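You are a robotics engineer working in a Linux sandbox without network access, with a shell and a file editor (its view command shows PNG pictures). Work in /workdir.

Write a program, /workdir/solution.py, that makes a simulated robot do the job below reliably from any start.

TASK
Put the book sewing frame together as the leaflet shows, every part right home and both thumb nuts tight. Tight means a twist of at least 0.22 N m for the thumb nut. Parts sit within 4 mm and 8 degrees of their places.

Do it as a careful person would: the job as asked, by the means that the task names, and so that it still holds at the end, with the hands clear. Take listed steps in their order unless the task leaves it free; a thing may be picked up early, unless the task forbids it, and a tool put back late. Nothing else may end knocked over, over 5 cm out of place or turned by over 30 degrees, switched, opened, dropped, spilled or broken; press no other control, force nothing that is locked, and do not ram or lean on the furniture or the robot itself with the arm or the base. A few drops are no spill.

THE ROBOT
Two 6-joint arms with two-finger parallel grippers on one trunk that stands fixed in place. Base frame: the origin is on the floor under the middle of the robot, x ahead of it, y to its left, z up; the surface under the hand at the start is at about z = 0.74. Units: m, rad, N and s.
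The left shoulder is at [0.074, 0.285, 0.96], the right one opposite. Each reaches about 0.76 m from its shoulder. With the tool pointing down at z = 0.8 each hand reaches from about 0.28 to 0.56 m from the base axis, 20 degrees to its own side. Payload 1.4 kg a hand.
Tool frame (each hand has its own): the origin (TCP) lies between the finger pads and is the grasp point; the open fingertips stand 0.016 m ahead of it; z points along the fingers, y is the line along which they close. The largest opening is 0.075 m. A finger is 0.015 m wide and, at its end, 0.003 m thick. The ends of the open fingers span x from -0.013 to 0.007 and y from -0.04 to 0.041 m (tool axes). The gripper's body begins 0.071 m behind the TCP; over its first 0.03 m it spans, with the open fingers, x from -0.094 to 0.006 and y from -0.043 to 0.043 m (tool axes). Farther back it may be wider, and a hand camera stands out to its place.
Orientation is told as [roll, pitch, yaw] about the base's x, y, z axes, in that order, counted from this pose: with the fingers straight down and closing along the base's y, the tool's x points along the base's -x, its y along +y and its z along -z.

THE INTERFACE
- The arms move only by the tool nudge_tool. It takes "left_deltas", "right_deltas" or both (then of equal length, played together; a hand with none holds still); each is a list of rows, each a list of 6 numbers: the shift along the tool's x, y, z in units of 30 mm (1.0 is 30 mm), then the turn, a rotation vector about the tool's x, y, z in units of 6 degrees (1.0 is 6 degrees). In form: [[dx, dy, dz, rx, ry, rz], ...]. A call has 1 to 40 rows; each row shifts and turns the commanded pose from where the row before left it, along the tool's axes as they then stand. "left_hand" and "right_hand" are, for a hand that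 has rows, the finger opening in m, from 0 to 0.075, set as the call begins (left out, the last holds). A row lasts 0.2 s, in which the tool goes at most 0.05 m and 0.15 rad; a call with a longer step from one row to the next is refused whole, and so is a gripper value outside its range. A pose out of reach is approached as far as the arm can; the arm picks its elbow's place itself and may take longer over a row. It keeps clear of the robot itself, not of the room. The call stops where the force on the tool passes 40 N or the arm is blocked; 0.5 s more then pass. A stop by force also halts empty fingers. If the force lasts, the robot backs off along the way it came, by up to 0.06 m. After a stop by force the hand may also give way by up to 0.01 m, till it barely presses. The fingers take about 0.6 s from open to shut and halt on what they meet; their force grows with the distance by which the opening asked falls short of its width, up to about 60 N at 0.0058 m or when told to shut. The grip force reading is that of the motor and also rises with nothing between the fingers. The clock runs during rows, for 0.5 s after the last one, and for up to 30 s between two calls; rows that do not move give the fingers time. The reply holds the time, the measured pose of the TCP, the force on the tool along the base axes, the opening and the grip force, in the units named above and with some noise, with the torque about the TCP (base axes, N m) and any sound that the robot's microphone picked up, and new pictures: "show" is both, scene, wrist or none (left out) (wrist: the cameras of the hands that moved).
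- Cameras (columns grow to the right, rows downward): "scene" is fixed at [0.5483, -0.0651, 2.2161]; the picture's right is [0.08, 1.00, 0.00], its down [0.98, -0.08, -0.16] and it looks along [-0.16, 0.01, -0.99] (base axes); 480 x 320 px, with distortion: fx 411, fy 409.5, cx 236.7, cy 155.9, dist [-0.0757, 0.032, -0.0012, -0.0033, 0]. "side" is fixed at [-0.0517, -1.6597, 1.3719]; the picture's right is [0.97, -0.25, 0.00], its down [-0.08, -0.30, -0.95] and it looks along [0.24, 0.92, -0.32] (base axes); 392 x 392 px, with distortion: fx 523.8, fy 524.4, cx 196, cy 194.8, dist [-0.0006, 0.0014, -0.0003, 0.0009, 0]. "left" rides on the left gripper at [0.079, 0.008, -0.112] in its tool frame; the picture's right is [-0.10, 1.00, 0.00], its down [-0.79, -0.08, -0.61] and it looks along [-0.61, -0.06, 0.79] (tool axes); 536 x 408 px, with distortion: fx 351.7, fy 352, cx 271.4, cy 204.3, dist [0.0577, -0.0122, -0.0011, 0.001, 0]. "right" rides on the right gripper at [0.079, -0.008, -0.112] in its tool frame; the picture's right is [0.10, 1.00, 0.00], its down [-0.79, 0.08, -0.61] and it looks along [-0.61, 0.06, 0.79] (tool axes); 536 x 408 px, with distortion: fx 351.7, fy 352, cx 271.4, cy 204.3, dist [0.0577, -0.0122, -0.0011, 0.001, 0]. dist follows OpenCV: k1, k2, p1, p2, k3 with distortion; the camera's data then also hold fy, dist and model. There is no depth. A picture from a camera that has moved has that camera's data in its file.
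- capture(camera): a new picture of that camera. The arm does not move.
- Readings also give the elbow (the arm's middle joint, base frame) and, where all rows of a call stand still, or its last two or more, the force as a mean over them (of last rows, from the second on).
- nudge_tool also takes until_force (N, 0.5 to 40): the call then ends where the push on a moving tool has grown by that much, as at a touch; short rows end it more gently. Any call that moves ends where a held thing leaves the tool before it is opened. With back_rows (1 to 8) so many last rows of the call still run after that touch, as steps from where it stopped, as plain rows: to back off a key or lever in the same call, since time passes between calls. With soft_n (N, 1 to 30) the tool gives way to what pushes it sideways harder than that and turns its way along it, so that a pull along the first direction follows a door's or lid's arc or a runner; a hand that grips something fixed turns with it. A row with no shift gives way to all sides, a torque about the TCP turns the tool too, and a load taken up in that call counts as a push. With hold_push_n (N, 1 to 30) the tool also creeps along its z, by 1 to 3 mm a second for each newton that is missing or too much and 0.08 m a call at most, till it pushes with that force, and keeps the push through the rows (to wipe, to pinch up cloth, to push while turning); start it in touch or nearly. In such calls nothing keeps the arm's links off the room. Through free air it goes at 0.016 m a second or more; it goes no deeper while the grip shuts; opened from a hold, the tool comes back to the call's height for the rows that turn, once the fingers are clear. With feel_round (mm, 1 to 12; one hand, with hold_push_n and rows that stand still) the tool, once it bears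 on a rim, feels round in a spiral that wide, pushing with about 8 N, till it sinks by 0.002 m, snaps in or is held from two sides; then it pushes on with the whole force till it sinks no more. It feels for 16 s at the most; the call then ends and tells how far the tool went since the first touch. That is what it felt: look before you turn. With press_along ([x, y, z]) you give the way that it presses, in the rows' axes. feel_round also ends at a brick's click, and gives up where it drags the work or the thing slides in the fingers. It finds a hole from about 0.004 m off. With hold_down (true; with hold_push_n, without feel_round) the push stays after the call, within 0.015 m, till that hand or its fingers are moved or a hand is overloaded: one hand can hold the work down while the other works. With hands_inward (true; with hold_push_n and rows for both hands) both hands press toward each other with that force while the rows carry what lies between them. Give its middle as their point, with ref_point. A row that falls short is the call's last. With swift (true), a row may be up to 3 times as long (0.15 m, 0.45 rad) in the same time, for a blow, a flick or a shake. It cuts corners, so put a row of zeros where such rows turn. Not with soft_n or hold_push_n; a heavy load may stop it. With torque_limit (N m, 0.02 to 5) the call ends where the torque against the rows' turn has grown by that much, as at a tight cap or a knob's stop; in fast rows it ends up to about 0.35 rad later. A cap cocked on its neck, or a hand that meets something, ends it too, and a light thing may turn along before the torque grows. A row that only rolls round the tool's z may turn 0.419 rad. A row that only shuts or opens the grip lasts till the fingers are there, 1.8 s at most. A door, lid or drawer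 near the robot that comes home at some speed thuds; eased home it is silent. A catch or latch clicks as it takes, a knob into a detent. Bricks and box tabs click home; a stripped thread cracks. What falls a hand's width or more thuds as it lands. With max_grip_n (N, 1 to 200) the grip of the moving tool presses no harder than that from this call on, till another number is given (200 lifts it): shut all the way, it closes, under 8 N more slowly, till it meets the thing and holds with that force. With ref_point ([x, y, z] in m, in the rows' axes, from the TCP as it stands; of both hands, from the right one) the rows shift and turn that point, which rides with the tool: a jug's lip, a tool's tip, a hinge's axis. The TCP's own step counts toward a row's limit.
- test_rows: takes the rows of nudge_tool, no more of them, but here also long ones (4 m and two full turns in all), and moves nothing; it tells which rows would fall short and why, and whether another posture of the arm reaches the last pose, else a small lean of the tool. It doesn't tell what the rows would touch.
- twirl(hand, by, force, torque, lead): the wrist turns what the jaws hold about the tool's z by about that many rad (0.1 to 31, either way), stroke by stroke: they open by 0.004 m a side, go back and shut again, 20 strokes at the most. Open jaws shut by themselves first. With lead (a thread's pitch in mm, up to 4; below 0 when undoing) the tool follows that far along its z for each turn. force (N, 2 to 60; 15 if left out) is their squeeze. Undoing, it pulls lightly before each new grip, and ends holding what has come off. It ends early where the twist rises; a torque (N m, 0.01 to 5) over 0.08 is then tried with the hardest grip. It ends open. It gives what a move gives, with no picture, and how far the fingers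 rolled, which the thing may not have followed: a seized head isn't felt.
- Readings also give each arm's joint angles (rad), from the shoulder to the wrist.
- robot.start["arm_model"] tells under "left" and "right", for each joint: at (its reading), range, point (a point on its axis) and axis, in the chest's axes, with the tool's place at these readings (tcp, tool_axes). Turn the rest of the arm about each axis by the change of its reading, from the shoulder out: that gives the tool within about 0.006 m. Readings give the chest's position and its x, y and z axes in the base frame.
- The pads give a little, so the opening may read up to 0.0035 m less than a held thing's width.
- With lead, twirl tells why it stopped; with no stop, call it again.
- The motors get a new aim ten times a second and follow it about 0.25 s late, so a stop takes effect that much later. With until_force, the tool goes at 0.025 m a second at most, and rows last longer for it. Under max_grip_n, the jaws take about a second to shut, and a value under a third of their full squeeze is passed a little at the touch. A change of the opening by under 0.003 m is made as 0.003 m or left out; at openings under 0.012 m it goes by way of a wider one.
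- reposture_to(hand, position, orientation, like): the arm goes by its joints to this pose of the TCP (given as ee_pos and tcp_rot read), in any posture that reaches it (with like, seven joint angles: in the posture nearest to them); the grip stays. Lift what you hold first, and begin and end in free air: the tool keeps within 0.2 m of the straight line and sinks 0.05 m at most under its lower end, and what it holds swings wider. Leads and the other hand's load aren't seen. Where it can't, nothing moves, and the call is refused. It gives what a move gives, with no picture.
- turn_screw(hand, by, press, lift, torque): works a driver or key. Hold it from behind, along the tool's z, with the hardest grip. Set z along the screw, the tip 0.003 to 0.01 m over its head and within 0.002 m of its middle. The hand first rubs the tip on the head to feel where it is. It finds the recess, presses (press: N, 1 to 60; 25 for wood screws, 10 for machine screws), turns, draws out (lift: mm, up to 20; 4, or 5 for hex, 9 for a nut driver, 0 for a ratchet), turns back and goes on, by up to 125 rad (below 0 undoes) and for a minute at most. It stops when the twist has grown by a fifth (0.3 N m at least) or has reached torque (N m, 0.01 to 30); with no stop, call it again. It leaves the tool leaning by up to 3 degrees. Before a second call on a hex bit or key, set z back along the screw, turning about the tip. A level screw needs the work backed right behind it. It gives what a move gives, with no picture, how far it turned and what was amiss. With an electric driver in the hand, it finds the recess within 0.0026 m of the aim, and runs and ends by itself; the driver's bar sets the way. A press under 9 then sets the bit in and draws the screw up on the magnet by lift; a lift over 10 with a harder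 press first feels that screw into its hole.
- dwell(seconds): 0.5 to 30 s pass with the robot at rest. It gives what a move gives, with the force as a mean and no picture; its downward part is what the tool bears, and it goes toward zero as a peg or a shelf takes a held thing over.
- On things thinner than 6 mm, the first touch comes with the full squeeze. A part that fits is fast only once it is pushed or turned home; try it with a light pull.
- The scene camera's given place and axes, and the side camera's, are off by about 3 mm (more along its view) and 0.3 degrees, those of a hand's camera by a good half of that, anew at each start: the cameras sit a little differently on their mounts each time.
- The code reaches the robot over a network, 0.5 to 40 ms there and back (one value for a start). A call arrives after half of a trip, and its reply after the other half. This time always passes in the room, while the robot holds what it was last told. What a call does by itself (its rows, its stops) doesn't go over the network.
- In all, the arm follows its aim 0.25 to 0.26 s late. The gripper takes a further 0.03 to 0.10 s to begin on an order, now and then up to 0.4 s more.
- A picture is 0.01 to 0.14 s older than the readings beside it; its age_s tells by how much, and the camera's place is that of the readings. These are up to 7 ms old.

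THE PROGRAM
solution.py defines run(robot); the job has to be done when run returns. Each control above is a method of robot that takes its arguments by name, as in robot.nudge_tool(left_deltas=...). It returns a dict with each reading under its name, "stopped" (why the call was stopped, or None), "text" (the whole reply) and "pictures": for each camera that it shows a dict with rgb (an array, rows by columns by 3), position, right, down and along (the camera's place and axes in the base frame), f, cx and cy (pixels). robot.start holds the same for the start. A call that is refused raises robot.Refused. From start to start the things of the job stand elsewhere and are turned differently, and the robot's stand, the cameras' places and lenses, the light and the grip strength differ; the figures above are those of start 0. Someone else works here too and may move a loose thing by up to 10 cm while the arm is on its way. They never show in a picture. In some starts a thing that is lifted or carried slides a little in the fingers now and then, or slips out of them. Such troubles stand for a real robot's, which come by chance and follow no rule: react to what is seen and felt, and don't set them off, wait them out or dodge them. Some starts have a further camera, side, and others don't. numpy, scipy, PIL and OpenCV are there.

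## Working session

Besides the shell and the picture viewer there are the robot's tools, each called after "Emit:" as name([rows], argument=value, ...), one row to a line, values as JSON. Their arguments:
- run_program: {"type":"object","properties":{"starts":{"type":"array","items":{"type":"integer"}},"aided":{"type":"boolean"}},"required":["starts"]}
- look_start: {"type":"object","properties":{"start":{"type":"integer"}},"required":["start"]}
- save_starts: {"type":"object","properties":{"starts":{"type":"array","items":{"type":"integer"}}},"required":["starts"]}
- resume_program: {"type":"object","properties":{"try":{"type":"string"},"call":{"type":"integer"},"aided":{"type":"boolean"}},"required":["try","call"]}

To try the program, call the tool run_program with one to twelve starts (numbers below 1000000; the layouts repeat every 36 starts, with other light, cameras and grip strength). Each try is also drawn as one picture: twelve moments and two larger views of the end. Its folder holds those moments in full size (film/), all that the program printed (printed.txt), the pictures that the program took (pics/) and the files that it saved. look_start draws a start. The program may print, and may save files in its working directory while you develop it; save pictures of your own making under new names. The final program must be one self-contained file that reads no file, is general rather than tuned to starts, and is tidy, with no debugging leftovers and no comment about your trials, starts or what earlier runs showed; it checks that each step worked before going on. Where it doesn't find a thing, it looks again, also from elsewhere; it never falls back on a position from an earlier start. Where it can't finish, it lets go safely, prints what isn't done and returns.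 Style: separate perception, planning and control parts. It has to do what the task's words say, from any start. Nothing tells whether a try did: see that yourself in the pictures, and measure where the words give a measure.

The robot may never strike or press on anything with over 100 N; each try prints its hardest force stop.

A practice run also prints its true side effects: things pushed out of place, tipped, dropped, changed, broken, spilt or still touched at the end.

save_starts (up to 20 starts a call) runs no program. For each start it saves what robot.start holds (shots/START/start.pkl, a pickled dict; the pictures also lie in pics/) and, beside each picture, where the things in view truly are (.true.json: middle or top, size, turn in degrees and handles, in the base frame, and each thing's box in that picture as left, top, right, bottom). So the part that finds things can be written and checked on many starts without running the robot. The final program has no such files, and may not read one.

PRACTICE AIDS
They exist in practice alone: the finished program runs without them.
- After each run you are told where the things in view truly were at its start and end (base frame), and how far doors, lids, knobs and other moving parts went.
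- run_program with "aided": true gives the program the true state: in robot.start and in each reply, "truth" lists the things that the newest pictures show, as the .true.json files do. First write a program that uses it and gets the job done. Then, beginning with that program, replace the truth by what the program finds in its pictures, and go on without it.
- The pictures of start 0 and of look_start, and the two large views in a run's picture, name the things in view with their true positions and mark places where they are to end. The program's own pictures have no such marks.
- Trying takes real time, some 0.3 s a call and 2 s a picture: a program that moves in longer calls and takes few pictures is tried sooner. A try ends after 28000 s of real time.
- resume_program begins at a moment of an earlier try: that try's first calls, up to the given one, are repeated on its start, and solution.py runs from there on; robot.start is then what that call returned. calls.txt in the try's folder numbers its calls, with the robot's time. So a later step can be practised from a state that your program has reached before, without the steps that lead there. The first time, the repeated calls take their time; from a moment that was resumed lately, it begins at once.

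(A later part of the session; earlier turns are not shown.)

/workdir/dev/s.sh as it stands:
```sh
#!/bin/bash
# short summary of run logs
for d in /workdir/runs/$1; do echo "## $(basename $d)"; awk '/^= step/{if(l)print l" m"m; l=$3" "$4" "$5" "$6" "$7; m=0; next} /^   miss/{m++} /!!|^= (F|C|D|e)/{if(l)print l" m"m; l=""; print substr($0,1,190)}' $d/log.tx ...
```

Emit:
run_program(starts=[1,2,7,8,9,11,14,16], aided=true)

```text
start 1: the program ran to its end; ended at 1662 s after 1048 calls; force stops 0; side effects: none; picture: runs/033_start1/film.png
truly, at the start (base frame, m): frame bed middle [0.548, 0.147, 0.753], turned -83.0 degrees; tape anchor middle [0.462, 0.429, 0.773], turned -88.0 degrees; tape hanger middle [0.584, 0.364, 0.748], turned -179.0 degrees; tape anchor middle [0.464, 0.369, 0.773], turned -88.0 degrees; tape hanger middle [0.356, 0.582, 0.747], turned -92.0 degrees; tape anchor middle [0.493, -0.193, 0.773], turned -81.0 degrees; tape hanger middle [0.327, -0.044, 0.747], turned -142.0 degrees; tape anchor middle [0.484, -0.133, 0.773], turned -81.0 degrees; tape hanger middle [0.34, -0.201, 0.747], turned -173.0 degrees; upright middle [0.535, 0.494, 0.84], turned -88.0 degrees; height collar middle [0.462, 0.491, 0.778], turned -88.0 degrees; upright middle [0.577, -0.242, 0.84], turned -81.0 degrees; height collar middle [0.505, -0.253, 0.778], turned -81.0 degrees; crossbar middle [0.347, 0.258, 0.748], turned -83.0 degrees; thumb nut middle [0.632, 0.482, 0.749], turned -117.0 degrees; thumb nut middle [0.322, 0.042, 0.749], turned 42.0 degrees
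truly, at the end (base frame, m): frame bed middle [0.443, 0.157, 0.753], turned -83.0 degrees; tape anchor middle [0.393, 0.233, 0.771], turned -83.0 degrees; tape hanger middle [0.401, 0.179, 0.898], turned 97.0 degrees; tape anchor middle [0.401, 0.179, 0.771], turned -83.0 degrees; tape hanger middle [0.394, 0.233, 0.898], turned 96.0 degrees; tape anchor middle [0.414, 0.071, 0.771], turned -83.0 degrees; tape hanger middle [0.407, 0.125, 0.898], turned 97.0 degrees; tape anchor middle [0.407, 0.125, 0.771], turned -83.0 degrees; tape hanger middle [0.414, 0.072, 0.898], turned 98.0 degrees; upright middle [0.388, 0.283, 0.838], turned -85.0 degrees; height collar middle [0.389, 0.283, 0.886], turned -177.0 degrees; upright middle [0.42, 0.021, 0.838], turned -85.0 degrees; height collar middle [0.42, 0.022, 0.886], turned -42.0 degrees; crossbar middle [0.404, 0.152, 0.904], turned -83.0 degrees; thumb nut middle [0.388, 0.283, 0.921], turned -134.0 degrees; thumb nut middle [0.42, 0.022, 0.921], turned 93.0 degrees

start 2: the program ran to its end; ended at 2814 s after 1546 calls; force stops 0; side effects: none; picture: runs/033_start2/film.png
truly, at the start (base frame, m): frame bed middle [0.493, -0.008, 0.753], turned -85.0 degrees; tape anchor middle [0.435, 0.315, 0.773], turned -90.0 degrees; tape hanger middle [0.652, 0.327, 0.747], turned 36.0 degrees; tape anchor middle [0.435, 0.255, 0.773], turned -90.0 degrees; tape hanger middle [0.599, 0.22, 0.747], turned -78.0 degrees; tape anchor middle [0.439, -0.363, 0.773], turned -94.0 degrees; tape hanger middle [0.703, -0.413, 0.747], turned 153.0 degrees; tape anchor middle [0.444, -0.303, 0.773], turned -94.0 degrees; tape hanger middle [0.586, -0.251, 0.747], turned 62.0 degrees; upright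 middle [0.51, 0.377, 0.84], turned -90.0 degrees; height collar middle [0.437, 0.377, 0.778], turned -90.0 degrees; upright middle [0.51, -0.43, 0.84], turned -94.0 degrees; height collar middle [0.437, -0.425, 0.778], turned -94.0 degrees; crossbar middle [0.315, -0.001, 0.748], turned -74.0 degrees; thumb nut middle [0.348, 0.236, 0.749], turned -171.0 degrees; thumb nut middle [0.307, -0.288, 0.749], turned 22.0 degrees
truly, at the end (base frame, m): frame bed middle [0.438, -0.013, 0.753], turned -87.0 degrees; tape anchor middle [0.393, 0.066, 0.771], turned -87.0 degrees; tape hanger middle [0.332, 0.477, 0.747], turned 71.0 degrees; tape anchor middle [0.396, 0.012, 0.771], turned -87.0 degrees; tape hanger middle [0.599, 0.22, 0.747], turned -78.0 degrees; tape anchor middle [0.402, -0.097, 0.771], turned -87.0 degrees; tape hanger middle [0.563, -0.511, 0.749], turned 147.0 degrees; tape anchor middle [0.4, -0.043, 0.771], turned -87.0 degrees; tape hanger middle [0.344, -0.453, 0.747], turned 11.0 degrees; upright middle [0.391, 0.116, 0.838], turned -90.0 degrees; height collar middle [0.392, 0.117, 0.886], turned -44.0 degrees; upright middle [0.405, -0.147, 0.838], turned -90.0 degrees; height collar middle [0.405, -0.147, 0.886], turned -66.0 degrees; crossbar middle [0.398, -0.015, 0.904], turned -87.0 degrees; thumb nut middle [0.391, 0.116, 0.921], turned -121.0 degrees; thumb nut middle [0.405, -0.147, 0.921], turned 35.0 degrees

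start 7: the program ran to its end; ended at 1437 s after 904 calls; force stops 0; side effects: none; picture: runs/033_start7/film.png
truly, at the start (base frame, m): frame bed middle [0.458, -0.007, 0.753], turned 91.0 degrees; tape anchor middle [0.421, 0.266, 0.773], turned -88.0 degrees; tape hanger middle [0.291, 0.05, 0.747], turned 152.0 degrees; tape anchor middle [0.424, 0.206, 0.773], turned -88.0 degrees; tape hanger middle [0.282, 0.161, 0.747], turned -67.0 degrees; tape anchor middle [0.35, -0.348, 0.773], turned -109.0 degrees; tape hanger middle [0.524, -0.27, 0.747], turned -70.0 degrees; tape anchor middle [0.369, -0.291, 0.773], turned -109.0 degrees; tape hanger middle [0.374, -0.207, 0.747], turned 90.0 degrees; upright middle [0.493, 0.331, 0.84], turned -88.0 degrees; height collar middle [0.421, 0.328, 0.778], turned -88.0 degrees; upright middle [0.401, -0.431, 0.84], turned -109.0 degrees; height collar middle [0.332, -0.407, 0.778], turned -109.0 degrees; crossbar middle [0.251, -0.284, 0.748], turned 88.0 degrees; thumb nut middle [0.616, 0.17, 0.749], turned -21.0 degrees; thumb nut middle [0.525, -0.348, 0.749], turned 16.0 degrees
truly, at the end (base frame, m): frame bed middle [0.345, -0.006, 0.753], turned 95.0 degrees; tape anchor middle [0.377, 0.078, 0.771], turned -85.0 degrees; tape hanger middle [0.382, 0.024, 0.898], turned 95.0 degrees; tape anchor middle [0.383, 0.024, 0.771], turned -85.0 degrees; tape hanger middle [0.377, 0.077, 0.898], turned 93.0 degrees; tape anchor middle [0.391, -0.084, 0.771], turned -85.0 degrees; tape hanger middle [0.392, -0.084, 0.898], turned 95.0 degrees; tape anchor middle [0.386, -0.031, 0.771], turned -85.0 degrees; tape hanger middle [0.386, -0.03, 0.898], turned 95.0 degrees; upright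 middle [0.373, 0.128, 0.838], turned -88.0 degrees; height collar middle [0.373, 0.128, 0.886], turned -110.0 degrees; upright middle [0.395, -0.134, 0.838], turned -178.0 degrees; height collar middle [0.396, -0.134, 0.886], turned -108.0 degrees; crossbar middle [0.384, -0.003, 0.904], turned 95.0 degrees; thumb nut middle [0.373, 0.128, 0.921], turned -48.0 degrees; thumb nut middle [0.395, -0.134, 0.921], turned 0.0 degrees

start 8: the program ran to its end; ended at 1716 s after 1146 calls; force stops 0; side effects: none; picture: runs/033_start8/film.png
truly, at the start (base frame, m): frame bed middle [0.577, 0.147, 0.753], turned 86.0 degrees; tape anchor middle [0.478, 0.481, 0.773], turned -85.0 degrees; tape hanger middle [0.679, 0.454, 0.747], turned -156.0 degrees; tape anchor middle [0.484, 0.421, 0.773], turned -85.0 degrees; tape hanger middle [0.514, 0.637, 0.747], turned -104.0 degrees; tape anchor middle [0.485, -0.195, 0.773], turned -98.0 degrees; tape hanger middle [0.451, -0.006, 0.747], turned 173.0 degrees; tape anchor middle [0.493, -0.136, 0.773], turned -98.0 degrees; tape hanger middle [0.309, 0.041, 0.742], turned 94.0 degrees; upright middle [0.547, 0.55, 0.84], turned -85.0 degrees; height collar middle [0.474, 0.543, 0.778], turned -85.0 degrees; upright middle [0.55, -0.267, 0.84], turned -98.0 degrees; height collar middle [0.478, -0.257, 0.778], turned -98.0 degrees; crossbar middle [0.409, 0.221, 0.748], turned 87.0 degrees; thumb nut middle [0.357, 0.493, 0.749], turned 144.0 degrees; thumb nut middle [0.39, 0.031, 0.749], turned -81.0 degrees
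truly, at the end (base frame, m): frame bed middle [0.427, 0.095, 0.753], turned 95.0 degrees; tape anchor middle [0.459, 0.18, 0.771], turned -84.0 degrees; tape hanger middle [0.469, 0.072, 0.898], turned -84.0 degrees; tape anchor middle [0.465, 0.125, 0.771], turned -85.0 degrees; tape hanger middle [0.459, 0.18, 0.898], turned 95.0 degrees; tape anchor middle [0.474, 0.017, 0.771], turned -84.0 degrees; tape hanger middle [0.474, 0.018, 0.898], turned 96.0 degrees; tape anchor middle [0.469, 0.071, 0.771], turned -85.0 degrees; tape hanger middle [0.464, 0.126, 0.898], turned 95.0 degrees; upright middle [0.455, 0.23, 0.838], turned -88.0 degrees; height collar middle [0.455, 0.229, 0.886], turned -133.0 degrees; upright middle [0.479, -0.033, 0.838], turned -87.0 degrees; height collar middle [0.48, -0.033, 0.886], turned -45.0 degrees; crossbar middle [0.467, 0.099, 0.904], turned 95.0 degrees; thumb nut middle [0.455, 0.23, 0.921], turned 156.0 degrees; thumb nut middle [0.479, -0.033, 0.921], turned -47.0 degrees

start 9: the program ran to its end; ended at 1423 s after 852 calls; force stops 0; side effects: none; picture: runs/033_start9/film.png
truly, at the start (base frame, m): frame bed middle [0.443, 0.07, 0.753], turned -88.0 degrees; tape anchor middle [0.29, 0.387, 0.773], turned -74.0 degrees; tape hanger middle [0.466, 0.323, 0.747], turned 130.0 degrees; tape anchor middle [0.306, 0.329, 0.773], turned -74.0 degrees; tape hanger middle [0.314, 0.234, 0.747], turned -118.0 degrees; tape anchor middle [0.298, -0.282, 0.773], turned -77.0 degrees; tape hanger middle [0.195, -0.157, 0.747], turned -166.0 degrees; tape anchor middle [0.284, -0.224, 0.773], turned -77.0 degrees; tape hanger middle [0.491, -0.288, 0.747], turned 42.0 degrees; upright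 middle [0.345, 0.467, 0.84], turned -74.0 degrees; height collar middle [0.275, 0.447, 0.778], turned -74.0 degrees; upright middle [0.385, -0.325, 0.84], turned -77.0 degrees; height collar middle [0.314, -0.342, 0.778], turned -77.0 degrees; crossbar middle [0.283, 0.004, 0.748], turned -80.0 degrees; thumb nut middle [0.249, 0.199, 0.749], turned -163.0 degrees; thumb nut middle [0.474, -0.165, 0.749], turned 175.0 degrees
truly, at the end (base frame, m): frame bed middle [0.413, 0.041, 0.753], turned -85.0 degrees; tape anchor middle [0.366, 0.119, 0.771], turned -85.0 degrees; tape hanger middle [0.367, 0.118, 0.898], turned 95.0 degrees; tape anchor middle [0.372, 0.064, 0.771], turned -85.0 degrees; tape hanger middle [0.372, 0.065, 0.898], turned 95.0 degrees; tape anchor middle [0.38, -0.043, 0.771], turned -85.0 degrees; tape hanger middle [0.376, 0.01, 0.898], turned 95.0 degrees; tape anchor middle [0.375, 0.01, 0.771], turned -85.0 degrees; tape hanger middle [0.381, -0.043, 0.898], turned 95.0 degrees; upright middle [0.362, 0.17, 0.838], turned -87.0 degrees; height collar middle [0.362, 0.17, 0.886], turned 3.0 degrees; upright middle [0.385, -0.094, 0.838], turned -88.0 degrees; height collar middle [0.384, -0.094, 0.886], turned 24.0 degrees; crossbar middle [0.374, 0.038, 0.904], turned -85.0 degrees; thumb nut middle [0.362, 0.17, 0.921], turned 156.0 degrees; thumb nut middle [0.385, -0.094, 0.921], turned 87.0 degrees

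start 11: the program ran to its end; ended at 595 s after 272 calls; force stops 0; side effects: none; picture: runs/033_start11/film.png
truly, at the start (base frame, m): frame bed middle [0.557, 0.083, 0.753], turned -93.0 degrees; tape anchor middle [0.524, 0.446, 0.773], turned -121.0 degrees; tape hanger middle [0.383, 0.307, 0.747], turned -75.0 degrees; tape anchor middle [0.493, 0.395, 0.773], turned -121.0 degrees; tape hanger middle [0.409, 0.163, 0.747], turned 14.0 degrees; tape anchor middle [0.466, -0.272, 0.773], turned -80.0 degrees; tape hanger middle [0.438, -0.09, 0.747], turned 169.0 degrees; tape anchor middle [0.456, -0.213, 0.773], turned -80.0 degrees; tape hanger middle [0.326, -0.112, 0.747], turned -79.0 degrees; upright middle [0.62, 0.461, 0.84], turned -121.0 degrees; height collar middle [0.557, 0.499, 0.778], turned -121.0 degrees; upright middle [0.55, -0.321, 0.84], turned -80.0 degrees; height collar middle [0.478, -0.333, 0.778], turned -80.0 degrees; crossbar middle [0.33, 0.098, 0.748], turned -77.0 degrees; thumb nut middle [0.403, 0.385, 0.749], turned -26.0 degrees; thumb nut middle [0.438, -0.002, 0.749], turned 179.0 degrees
truly, at the end (base frame, m): frame bed middle [0.557, 0.083, 0.753], turned -93.0 degrees; tape anchor middle [0.524, 0.446, 0.773], turned -121.0 degrees; tape hanger middle [0.383, 0.307, 0.747], turned -75.0 degrees; tape anchor middle [0.493, 0.395, 0.773], turned -121.0 degrees; tape hanger middle [0.409, 0.163, 0.747], turned 14.0 degrees; tape anchor middle [0.466, -0.272, 0.773], turned -80.0 degrees; tape hanger middle [0.438, -0.09, 0.747], turned 169.0 degrees; tape anchor middle [0.456, -0.213, 0.773], turned -80.0 degrees; tape hanger middle [0.326, -0.112, 0.747], turned -79.0 degrees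; upright middle [0.62, 0.461, 0.84], turned -121.0 degrees; height collar middle [0.557, 0.499, 0.778], turned -121.0 degrees; upright middle [0.55, -0.321, 0.84], turned -80.0 degrees; height collar middle [0.478, -0.333, 0.778], turned -80.0 degrees; crossbar middle [0.33, 0.098, 0.748], turned -77.0 degrees; thumb nut middle [0.403, 0.385, 0.749], turned -26.0 degrees; thumb nut middle [0.438, -0.002, 0.749], turned 179.0 degrees

start 14: the program ran to its end; ended at 1569 s after 979 calls; force stops 0; side effects: none; picture: runs/033_start14/film.png
truly, at the start (base frame, m): frame bed middle [0.512, 0.049, 0.753], turned -63.0 degrees; tape anchor middle [0.499, 0.365, 0.773], turned -95.0 degrees; tape hanger middle [0.378, 0.39, 0.747], turned 168.0 degrees; tape anchor middle [0.494, 0.305, 0.773], turned -95.0 degrees; tape hanger middle [0.711, 0.456, 0.747], turned -10.0 degrees; tape anchor middle [0.465, -0.246, 0.773], turned -99.0 degrees; tape hanger middle [0.718, -0.296, 0.747], turned 173.0 degrees; tape anchor middle [0.475, -0.187, 0.773], turned -99.0 degrees; tape hanger middle [0.65, -0.205, 0.747], turned 3.0 degrees; upright middle [0.579, 0.42, 0.84], turned -95.0 degrees; height collar middle [0.506, 0.426, 0.778], turned -95.0 degrees; upright middle [0.529, -0.319, 0.84], turned -99.0 degrees; height collar middle [0.457, -0.307, 0.778], turned -99.0 degrees; crossbar middle [0.333, -0.012, 0.748], turned -90.0 degrees; thumb nut middle [0.654, 0.346, 0.749], turned -25.0 degrees; thumb nut middle [0.375, -0.237, 0.749], turned -1.0 degrees
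truly, at the end (base frame, m): frame bed middle [0.449, 0.059, 0.753], turned -69.0 degrees; tape anchor middle [0.382, 0.121, 0.771], turned -69.0 degrees; tape hanger middle [0.402, 0.07, 0.898], turned 111.0 degrees; tape anchor middle [0.402, 0.07, 0.771], turned -70.0 degrees; tape hanger middle [0.727, 0.468, 0.747], turned 35.0 degrees; tape hanger middle [0.44, -0.032, 0.898], turned 112.0 degrees; tape anchor middle [0.421, 0.019, 0.771], turned -69.0 degrees; tape hanger middle [0.421, 0.019, 0.898], turned 110.0 degrees; upright middle [0.365, 0.168, 0.838], turned -162.0 degrees; height collar middle [0.365, 0.168, 0.886], turned -139.0 degrees; upright middle [0.458, -0.079, 0.838], turned -72.0 degrees; height collar middle [0.458, -0.078, 0.886], turned -52.0 degrees; crossbar middle [0.411, 0.044, 0.904], turned -69.0 degrees; thumb nut middle [0.365, 0.168, 0.921], turned -79.0 degrees; thumb nut middle [0.458, -0.079, 0.921], turned 59.0 degrees; parts stand middle [0.536, 0.361, 0.754], turned -95.0 degrees

start 16: the program ran to its end; ended at 616 s after 297 calls; force stops 0; side effects: none; picture: runs/033_start16/film.png
truly, at the start (base frame, m): frame bed middle [0.473, -0.008, 0.753], turned -90.0 degrees; tape anchor middle [0.374, 0.345, 0.773], turned -90.0 degrees; tape hanger middle [0.58, 0.213, 0.747], turned -14.0 degrees; tape anchor middle [0.375, 0.285, 0.773], turned -90.0 degrees; tape hanger middle [0.485, 0.203, 0.747], turned -101.0 degrees; tape anchor middle [0.392, -0.343, 0.773], turned -57.0 degrees; tape hanger middle [0.258, -0.248, 0.747], turned 57.0 degrees; tape anchor middle [0.359, -0.293, 0.773], turned -57.0 degrees; tape hanger middle [0.384, -0.235, 0.768], turned 63.0 degrees;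 upright middle [0.449, 0.407, 0.84], turned -90.0 degrees; height collar middle [0.376, 0.407, 0.778], turned -90.0 degrees; upright middle [0.488, -0.354, 0.84], turned -57.0 degrees; height collar middle [0.427, -0.394, 0.778], turned -57.0 degrees; crossbar middle [0.322, 0.033, 0.748], turned -91.0 degrees; thumb nut middle [0.266, 0.2, 0.749], turned 179.0 degrees; thumb nut middle [0.258, -0.172, 0.749], turned -91.0 degrees
truly, at the end (base frame, m): frame bed middle [0.473, -0.003, 0.753], turned -89.0 degrees; tape anchor middle [0.345, 0.35, 0.773], turned -17.0 degrees; tape hanger middle [0.58, 0.213, 0.747], turned -14.0 degrees; tape anchor middle [0.403, 0.334, 0.773], turned -16.0 degrees; tape hanger middle [0.485, 0.203, 0.747], turned -101.0 degrees; tape anchor middle [0.542, -0.254, 0.773], turned -85.0 degrees; tape hanger middle [0.258, -0.248, 0.747], turned 57.0 degrees; tape anchor middle [0.538, -0.193, 0.773], turned -85.0 degrees; tape hanger middle [0.59, -0.127, 0.747], turned 86.0 degrees; upright middle [0.307, 0.441, 0.84], turned -17.0 degrees; height collar middle [0.293, 0.379, 0.778], turned -16.0 degrees; upright middle [0.622, -0.31, 0.84], turned -85.0 degrees; height collar middle [0.56, -0.301, 0.778], turned -87.0 degrees; crossbar middle [0.322, 0.033, 0.748], turned -91.0 degrees; thumb nut middle [0.266, 0.2, 0.749], turned 179.0 degrees; thumb nut middle [0.258, -0.172, 0.749], turned -91.0 degrees
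```

```bash
cd /workdir && wc -l src/*.py && dev/s.sh '033*' | cut -c1-220 | head -150
```

```text
   160 src/a_basics.py
   165 src/b_shapes.py
   160 src/c_parts.py
   165 src/d_vision.py
   163 src/e_world.py
   100 src/f_eyes.py
   351 src/g_bench.py
   248 src/h_plan.py
   163 src/i_plan.py
   189 src/k_arm.py
    50 src/l_fitting.py
   342 src/m_hands.py
   254 src/p_job.py
  2510 total
## 033_start1
1 survey c0 t0 m0; 
  !! SETBACK c3 p3 the bed or a stand is not to be seen ['survey']
  !! SETBACK c74 p26 a hanger cannot be found ['recover', 'find_missing']
2 lay_out c130 t270 m0; 2 move_aside hanger@81 c130 t270 m0; 2 move_aside hanger@27 c130 t270 m0; 2 move_aside nut@132 c151 t301 m0; 2 move_aside hanger@-27 c173 t330 m0; 2 move_aside nut@-132 c195 t369 m0; 2 move_aside 
= DONE
= end c1048 t1662 1748 cpu 109
## 033_start11
1 survey c0 t0 m0; 
  !! SETBACK c3 p3 the bed or a stand is not to be seen ['survey']
  !! SETBACK c87 p29 a bed cannot be found ['recover', 'find_missing']
  !! SETBACK c176 p56 a stand cannot be found ['recover', 'find_missing']
  !! SETBACK c251 p80 a stand cannot be found ['recover', 'find_missing']
= FAILED there is no free way for the left arm
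= end c272 t595 361 cpu 32
## 033_start14
1 survey c0 t0 m0; 2 lay_out c92 t218 m0; 2 move_aside hanger@81 c92 t218 m0; 2 move_aside nut@132 c115 t253 m0; 2 move_aside hanger@27 c115 t253 m0; 
  !! SETBACK c131 p38 the fingers missed their part ['move_aside', 'pick', 'grasp', 'squeeze']
  !! SETBACK c135 p39 the hanger is not where it was ['move_aside', 'pick', 'grasp', 'reach_for']
2 move_aside nut@-132 c139 t289 m0; 2 move_aside hanger@-27 c139 t289 m0; 2 move_aside hanger@-81 c160 t320 m0; 2 move_aside crossbar@0 c160 t320 m0; 3 fit anchor@-27 c182 t354 m3; 4 draw_bed_near c239 t414 m0; 5 fit anc
  !! SETBACK c954 p227 the fingers missed their part ['fit', 'take', 'move_aside', 'pick', 'grasp', 'squeeze']
  !! SETBACK c957 p228 the hanger is not where it was ['fit', 'take', 'move_aside', 'pick', 'grasp', 'reach_for']
  !! SETBACK c967 p231 the hanger cannot be taken where it lies ['fit', 'take']
  !! SETBACK c973 p233 the hanger cannot be taken where it lies ['fit', 'take']
= FAILED the hanger cannot be taken where it lies
= end c979 t1569 1649 cpu 116
## 033_start16
1 survey c0 t0 m0; 
  !! SETBACK c3 p3 the bed or a stand is not to be seen ['survey']
  !! SETBACK c79 p27 a bed cannot be found ['recover', 'find_missing']
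  !! SETBACK c153 p51 a bed cannot be found ['recover', 'find_missing']
  !! SETBACK c233 p77 a bed cannot be found ['recover', 'find_missing']
= FAILED a bed cannot be found
= end c297 t616 478 cpu 48
## 033_start2
1 survey c0 t0 m0; 2 lay_out c67 t176 m0; 2 move_aside hanger@81 c67 t176 m0; 
  !! 81 nudge_tool ['stopped in row 8 (right hand): the held thing left the tool; the commanded pose is now the measured one']
  !! SETBACK c81 p25 the right arm stopped: stopped in row 8 (right hand): the held thing left the tool; the commanded pose is now the measured one ['move_aside', 'put_down', 'go', 'travel',
  !! SETBACK c165 p51 a hanger cannot be found ['recover', 'find_missing']
  !! SETBACK c181 p56 the hanger is not where it was ['move_aside', 'pick', 'grasp', 'reach_for']
  !! SETBACK c260 p81 a hanger cannot be found ['recover', 'find_missing']
  !! SETBACK c342 p107 a hanger cannot be found ['lay_out', 'persist', 'persist', 'recover', 'find_missing']
2 move_aside hanger@81 c346 t707 m0; 
  !! SETBACK c350 p109 the hanger is not where it was ['move_aside', 'pick', 'grasp', 'reach_for']
  !! SETBACK c424 p133 a hanger cannot be found ['recover', 'find_missing']
  !! SETBACK c432 p135 the hanger is not where it was ['move_aside', 'pick', 'grasp', 'reach_for']
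  !! SETBACK c440 p137 the hanger is not where it was ['move_aside', 'pick', 'grasp', 'reach_for']
  !! SETBACK c521 p163 a hanger cannot be found ['lay_out', 'persist', 'persist', 'recover', 'find_missing']
2 move_aside hanger@81 c525 t1050 m0; 
  !! SETBACK c529 p165 the hanger is not where it was ['move_aside', 'pick', 'grasp', 'reach_for']
  !! SETBACK c602 p189 a hanger cannot be found ['recover', 'find_missing']
  !! SETBACK c654 p205 the hanger is not where it was ['move_aside', 'pick', 'grasp', 'reach_for']
  !! SETBACK c728 p229 a hanger cannot be found ['recover', 'find_missing']
  !! SETBACK c736 p231 the hanger is not where it was ['lay_out', 'persist', 'persist', 'move_aside', 'pick', 'grasp', 'reach_for']
2 move_aside hanger@81 c740 t1466 m0; 
  !! SETBACK c744 p233 the hanger is not where it was ['move_aside', 'pick', 'grasp', 'reach_for']
  !! SETBACK c752 p235 the hanger is not where it was ['move_aside', 'pick', 'grasp', 'reach_for']
  !! SETBACK c760 p237 the hanger is not where it was ['move_aside', 'pick', 'grasp', 'reach_for']
  !! SETBACK c768 p239 the hanger is not where it was ['move_aside', 'pick', 'grasp', 'reach_for']
  !! SETBACK c776 p241 the hanger is not where it was ['lay_out', 'persist', 'persist', 'move_aside', 'pick', 'grasp', 'reach_for']
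2 move_aside hanger@81 c783 t1546 m0; 
  !! SETBACK c787 p244 the hanger is not where it was ['move_aside', 'pick', 'grasp', 'reach_for']
2 move_aside nut@132 c791 t1565 m0; 2 move_aside hanger@27 c791 t1565 m0; 2 move_aside hanger@-27 c814 t1597 m0; 2 move_aside nut@-132 c814 t1597 m0; 2 move_aside hanger@-81 c814 t1597 m0; 2 move_aside crossbar@0 c836 t1
  !! SETBACK c1152 p344 the nut is not where it was ['fit', 'take', 'pick', 'grasp', 'reach_for']
14 tighten nut@-132 c1196 t2109 m0; 
  !! 1298 nudge_tool ['stopped in row 24 (left hand): the held thing left the tool; the commanded pose is now the measured one']
  !! SETBACK c1298 p368 the left arm stopped: stopped in row 24 (left hand): the held thing left the tool; the commanded pose is now the measured one ['tighten', 'screw', 'follow']
15 fit nut@132 c1319 t2368 m0; 16 tighten nut@132 c1350 t2408 m0; 17 fit hanger@81 c1445 t2624 m0; 
  !! SETBACK c1449 p391 the hanger is not where it was ['fit', 'take', 'move_aside', 'pick', 'grasp', 'reach_for']
  !! SETBACK c1474 p399 the hanger is not where it was ['fit', 'take', 'move_aside', 'pick', 'grasp', 'reach_for']
  !! SETBACK c1493 p405 the hanger is not where it was ['fit', 'take', 'move_aside', 'pick', 'grasp', 'reach_for']
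  !! SETBACK c1512 p411 the hanger is not where it was ['fit', 'take', 'move_aside', 'pick', 'grasp', 'reach_for']
= FAILED the hanger is not where it was
= end c1546 t2814 2374 cpu 275
## 033_start7
1 survey c0 t0 m0; 2 lay_out c38 t90 m0; 2 move_aside nut@-132 c38 t90 m0; 2 move_aside hanger@-81 c38 t90 m0; 2 move_aside hanger@-27 c58 t120 m0; 2 move_aside hanger@27 c58 t120 m0; 2 move_aside hanger@81 c82 t166 m0; 
= DONE
= end c904 t1438 1624 cpu 99
## 033_start8
1 survey c0 t0 m0; 2 lay_out c52 t125 m0; 2 move_aside hanger@-81 c52 t125 m0; 2 move_aside nut@-132 c75 t166 m0; 2 move_aside hanger@-27 c94 t190 m0; 2 move_aside hanger@27 c94 t190 m0; 
  !! SETBACK c111 p30 the fingers missed their part ['move_aside', 'pick', 'grasp', 'squeeze']
  !! SETBACK c114 p31 the hanger lies otherwise than it seemed ['move_aside', 'pick', 'grasp', 'reach_for']
  !! SETBACK c130 p33 the fingers missed their part ['move_aside', 'pick', 'grasp', 'squeeze']
  !! SETBACK c133 p34 the hanger is not where it was ['move_aside', 'pick', 'grasp', 'reach_for']
  !! SETBACK c161 p41 the hanger is not where it was ['lay_out', 'persist', 'persist', 'move_aside', 'put_down']
2 move_aside hanger@-81 c171 t300 m0; 2 move_aside hanger@-27 c171 t300 m0; 2 move_aside nut@-132 c193 t342 m0; 2 move_aside hanger@27 c193 t342 m0; 2 move_aside nut@132 c193 t342 m0; 2 move_aside hanger@81 c213 t370 m0;
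= DONE
= end c1146 t1716 1791 cpu 114
## 033_start9
1 survey c0 t0 m0; 
  !! SETBACK c3 p3 the bed or a stand is not to be seen ['survey']
2 lay_out c45 t120 m0; 2 move_aside hanger@81 c45 t120 m0; 2 move_aside nut@132 c45 t120 m0; 2 move_aside hanger@27 c45 t120 m0; 2 move_aside nut@-132 c68 t159 m0; 2 move_aside hanger@-27 c68 t159 m0; 2 move_aside hanger
  !! 298 nudge_tool ['left hand out of reach, approached as far as the arm can: row 28 (row 28: the arm would meet the other arm; short by 0.027 m and 0.105 rad)']
  !! SETBACK c298 p83 the left arm stopped: out of reach ['fit', 'insert', 'find_way_in', 'call_onlooker', 'travel', 'follow']
10 fit collar@132 c331 t517 m0; 11 fit collar@-132 c363 t567 m0; 12 fit crossbar@0 c396 t612 m0; 13 fit nut@-132 c428 t648 m0; 14 tighten nut@-132 c453 t678 m0; 
  !! 528 nudge_tool ['stopped in row 33 (left hand): the held thing left the tool; the commanded pose is now the measured one']
  !! SETBACK c528 p137 the left arm stopped: stopped in row 33 (left hand): the held thing left the tool; the commanded pose is now the measured one ['tighten', 'screw', 'follow']
15 fit nut@132 c552 t907 m0; 16 tighten nut@132 c580 t949 m0; 17 fit hanger@81 c683 t1178 m1; 18 fit hanger@27 c732 t1237 m0; 19 fit hanger@-27 c771 t1293 m0; 20 fit hanger@-81 c810 t1349 m0; 
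= DONE
= end c852 t1422 1574 cpu 98
```

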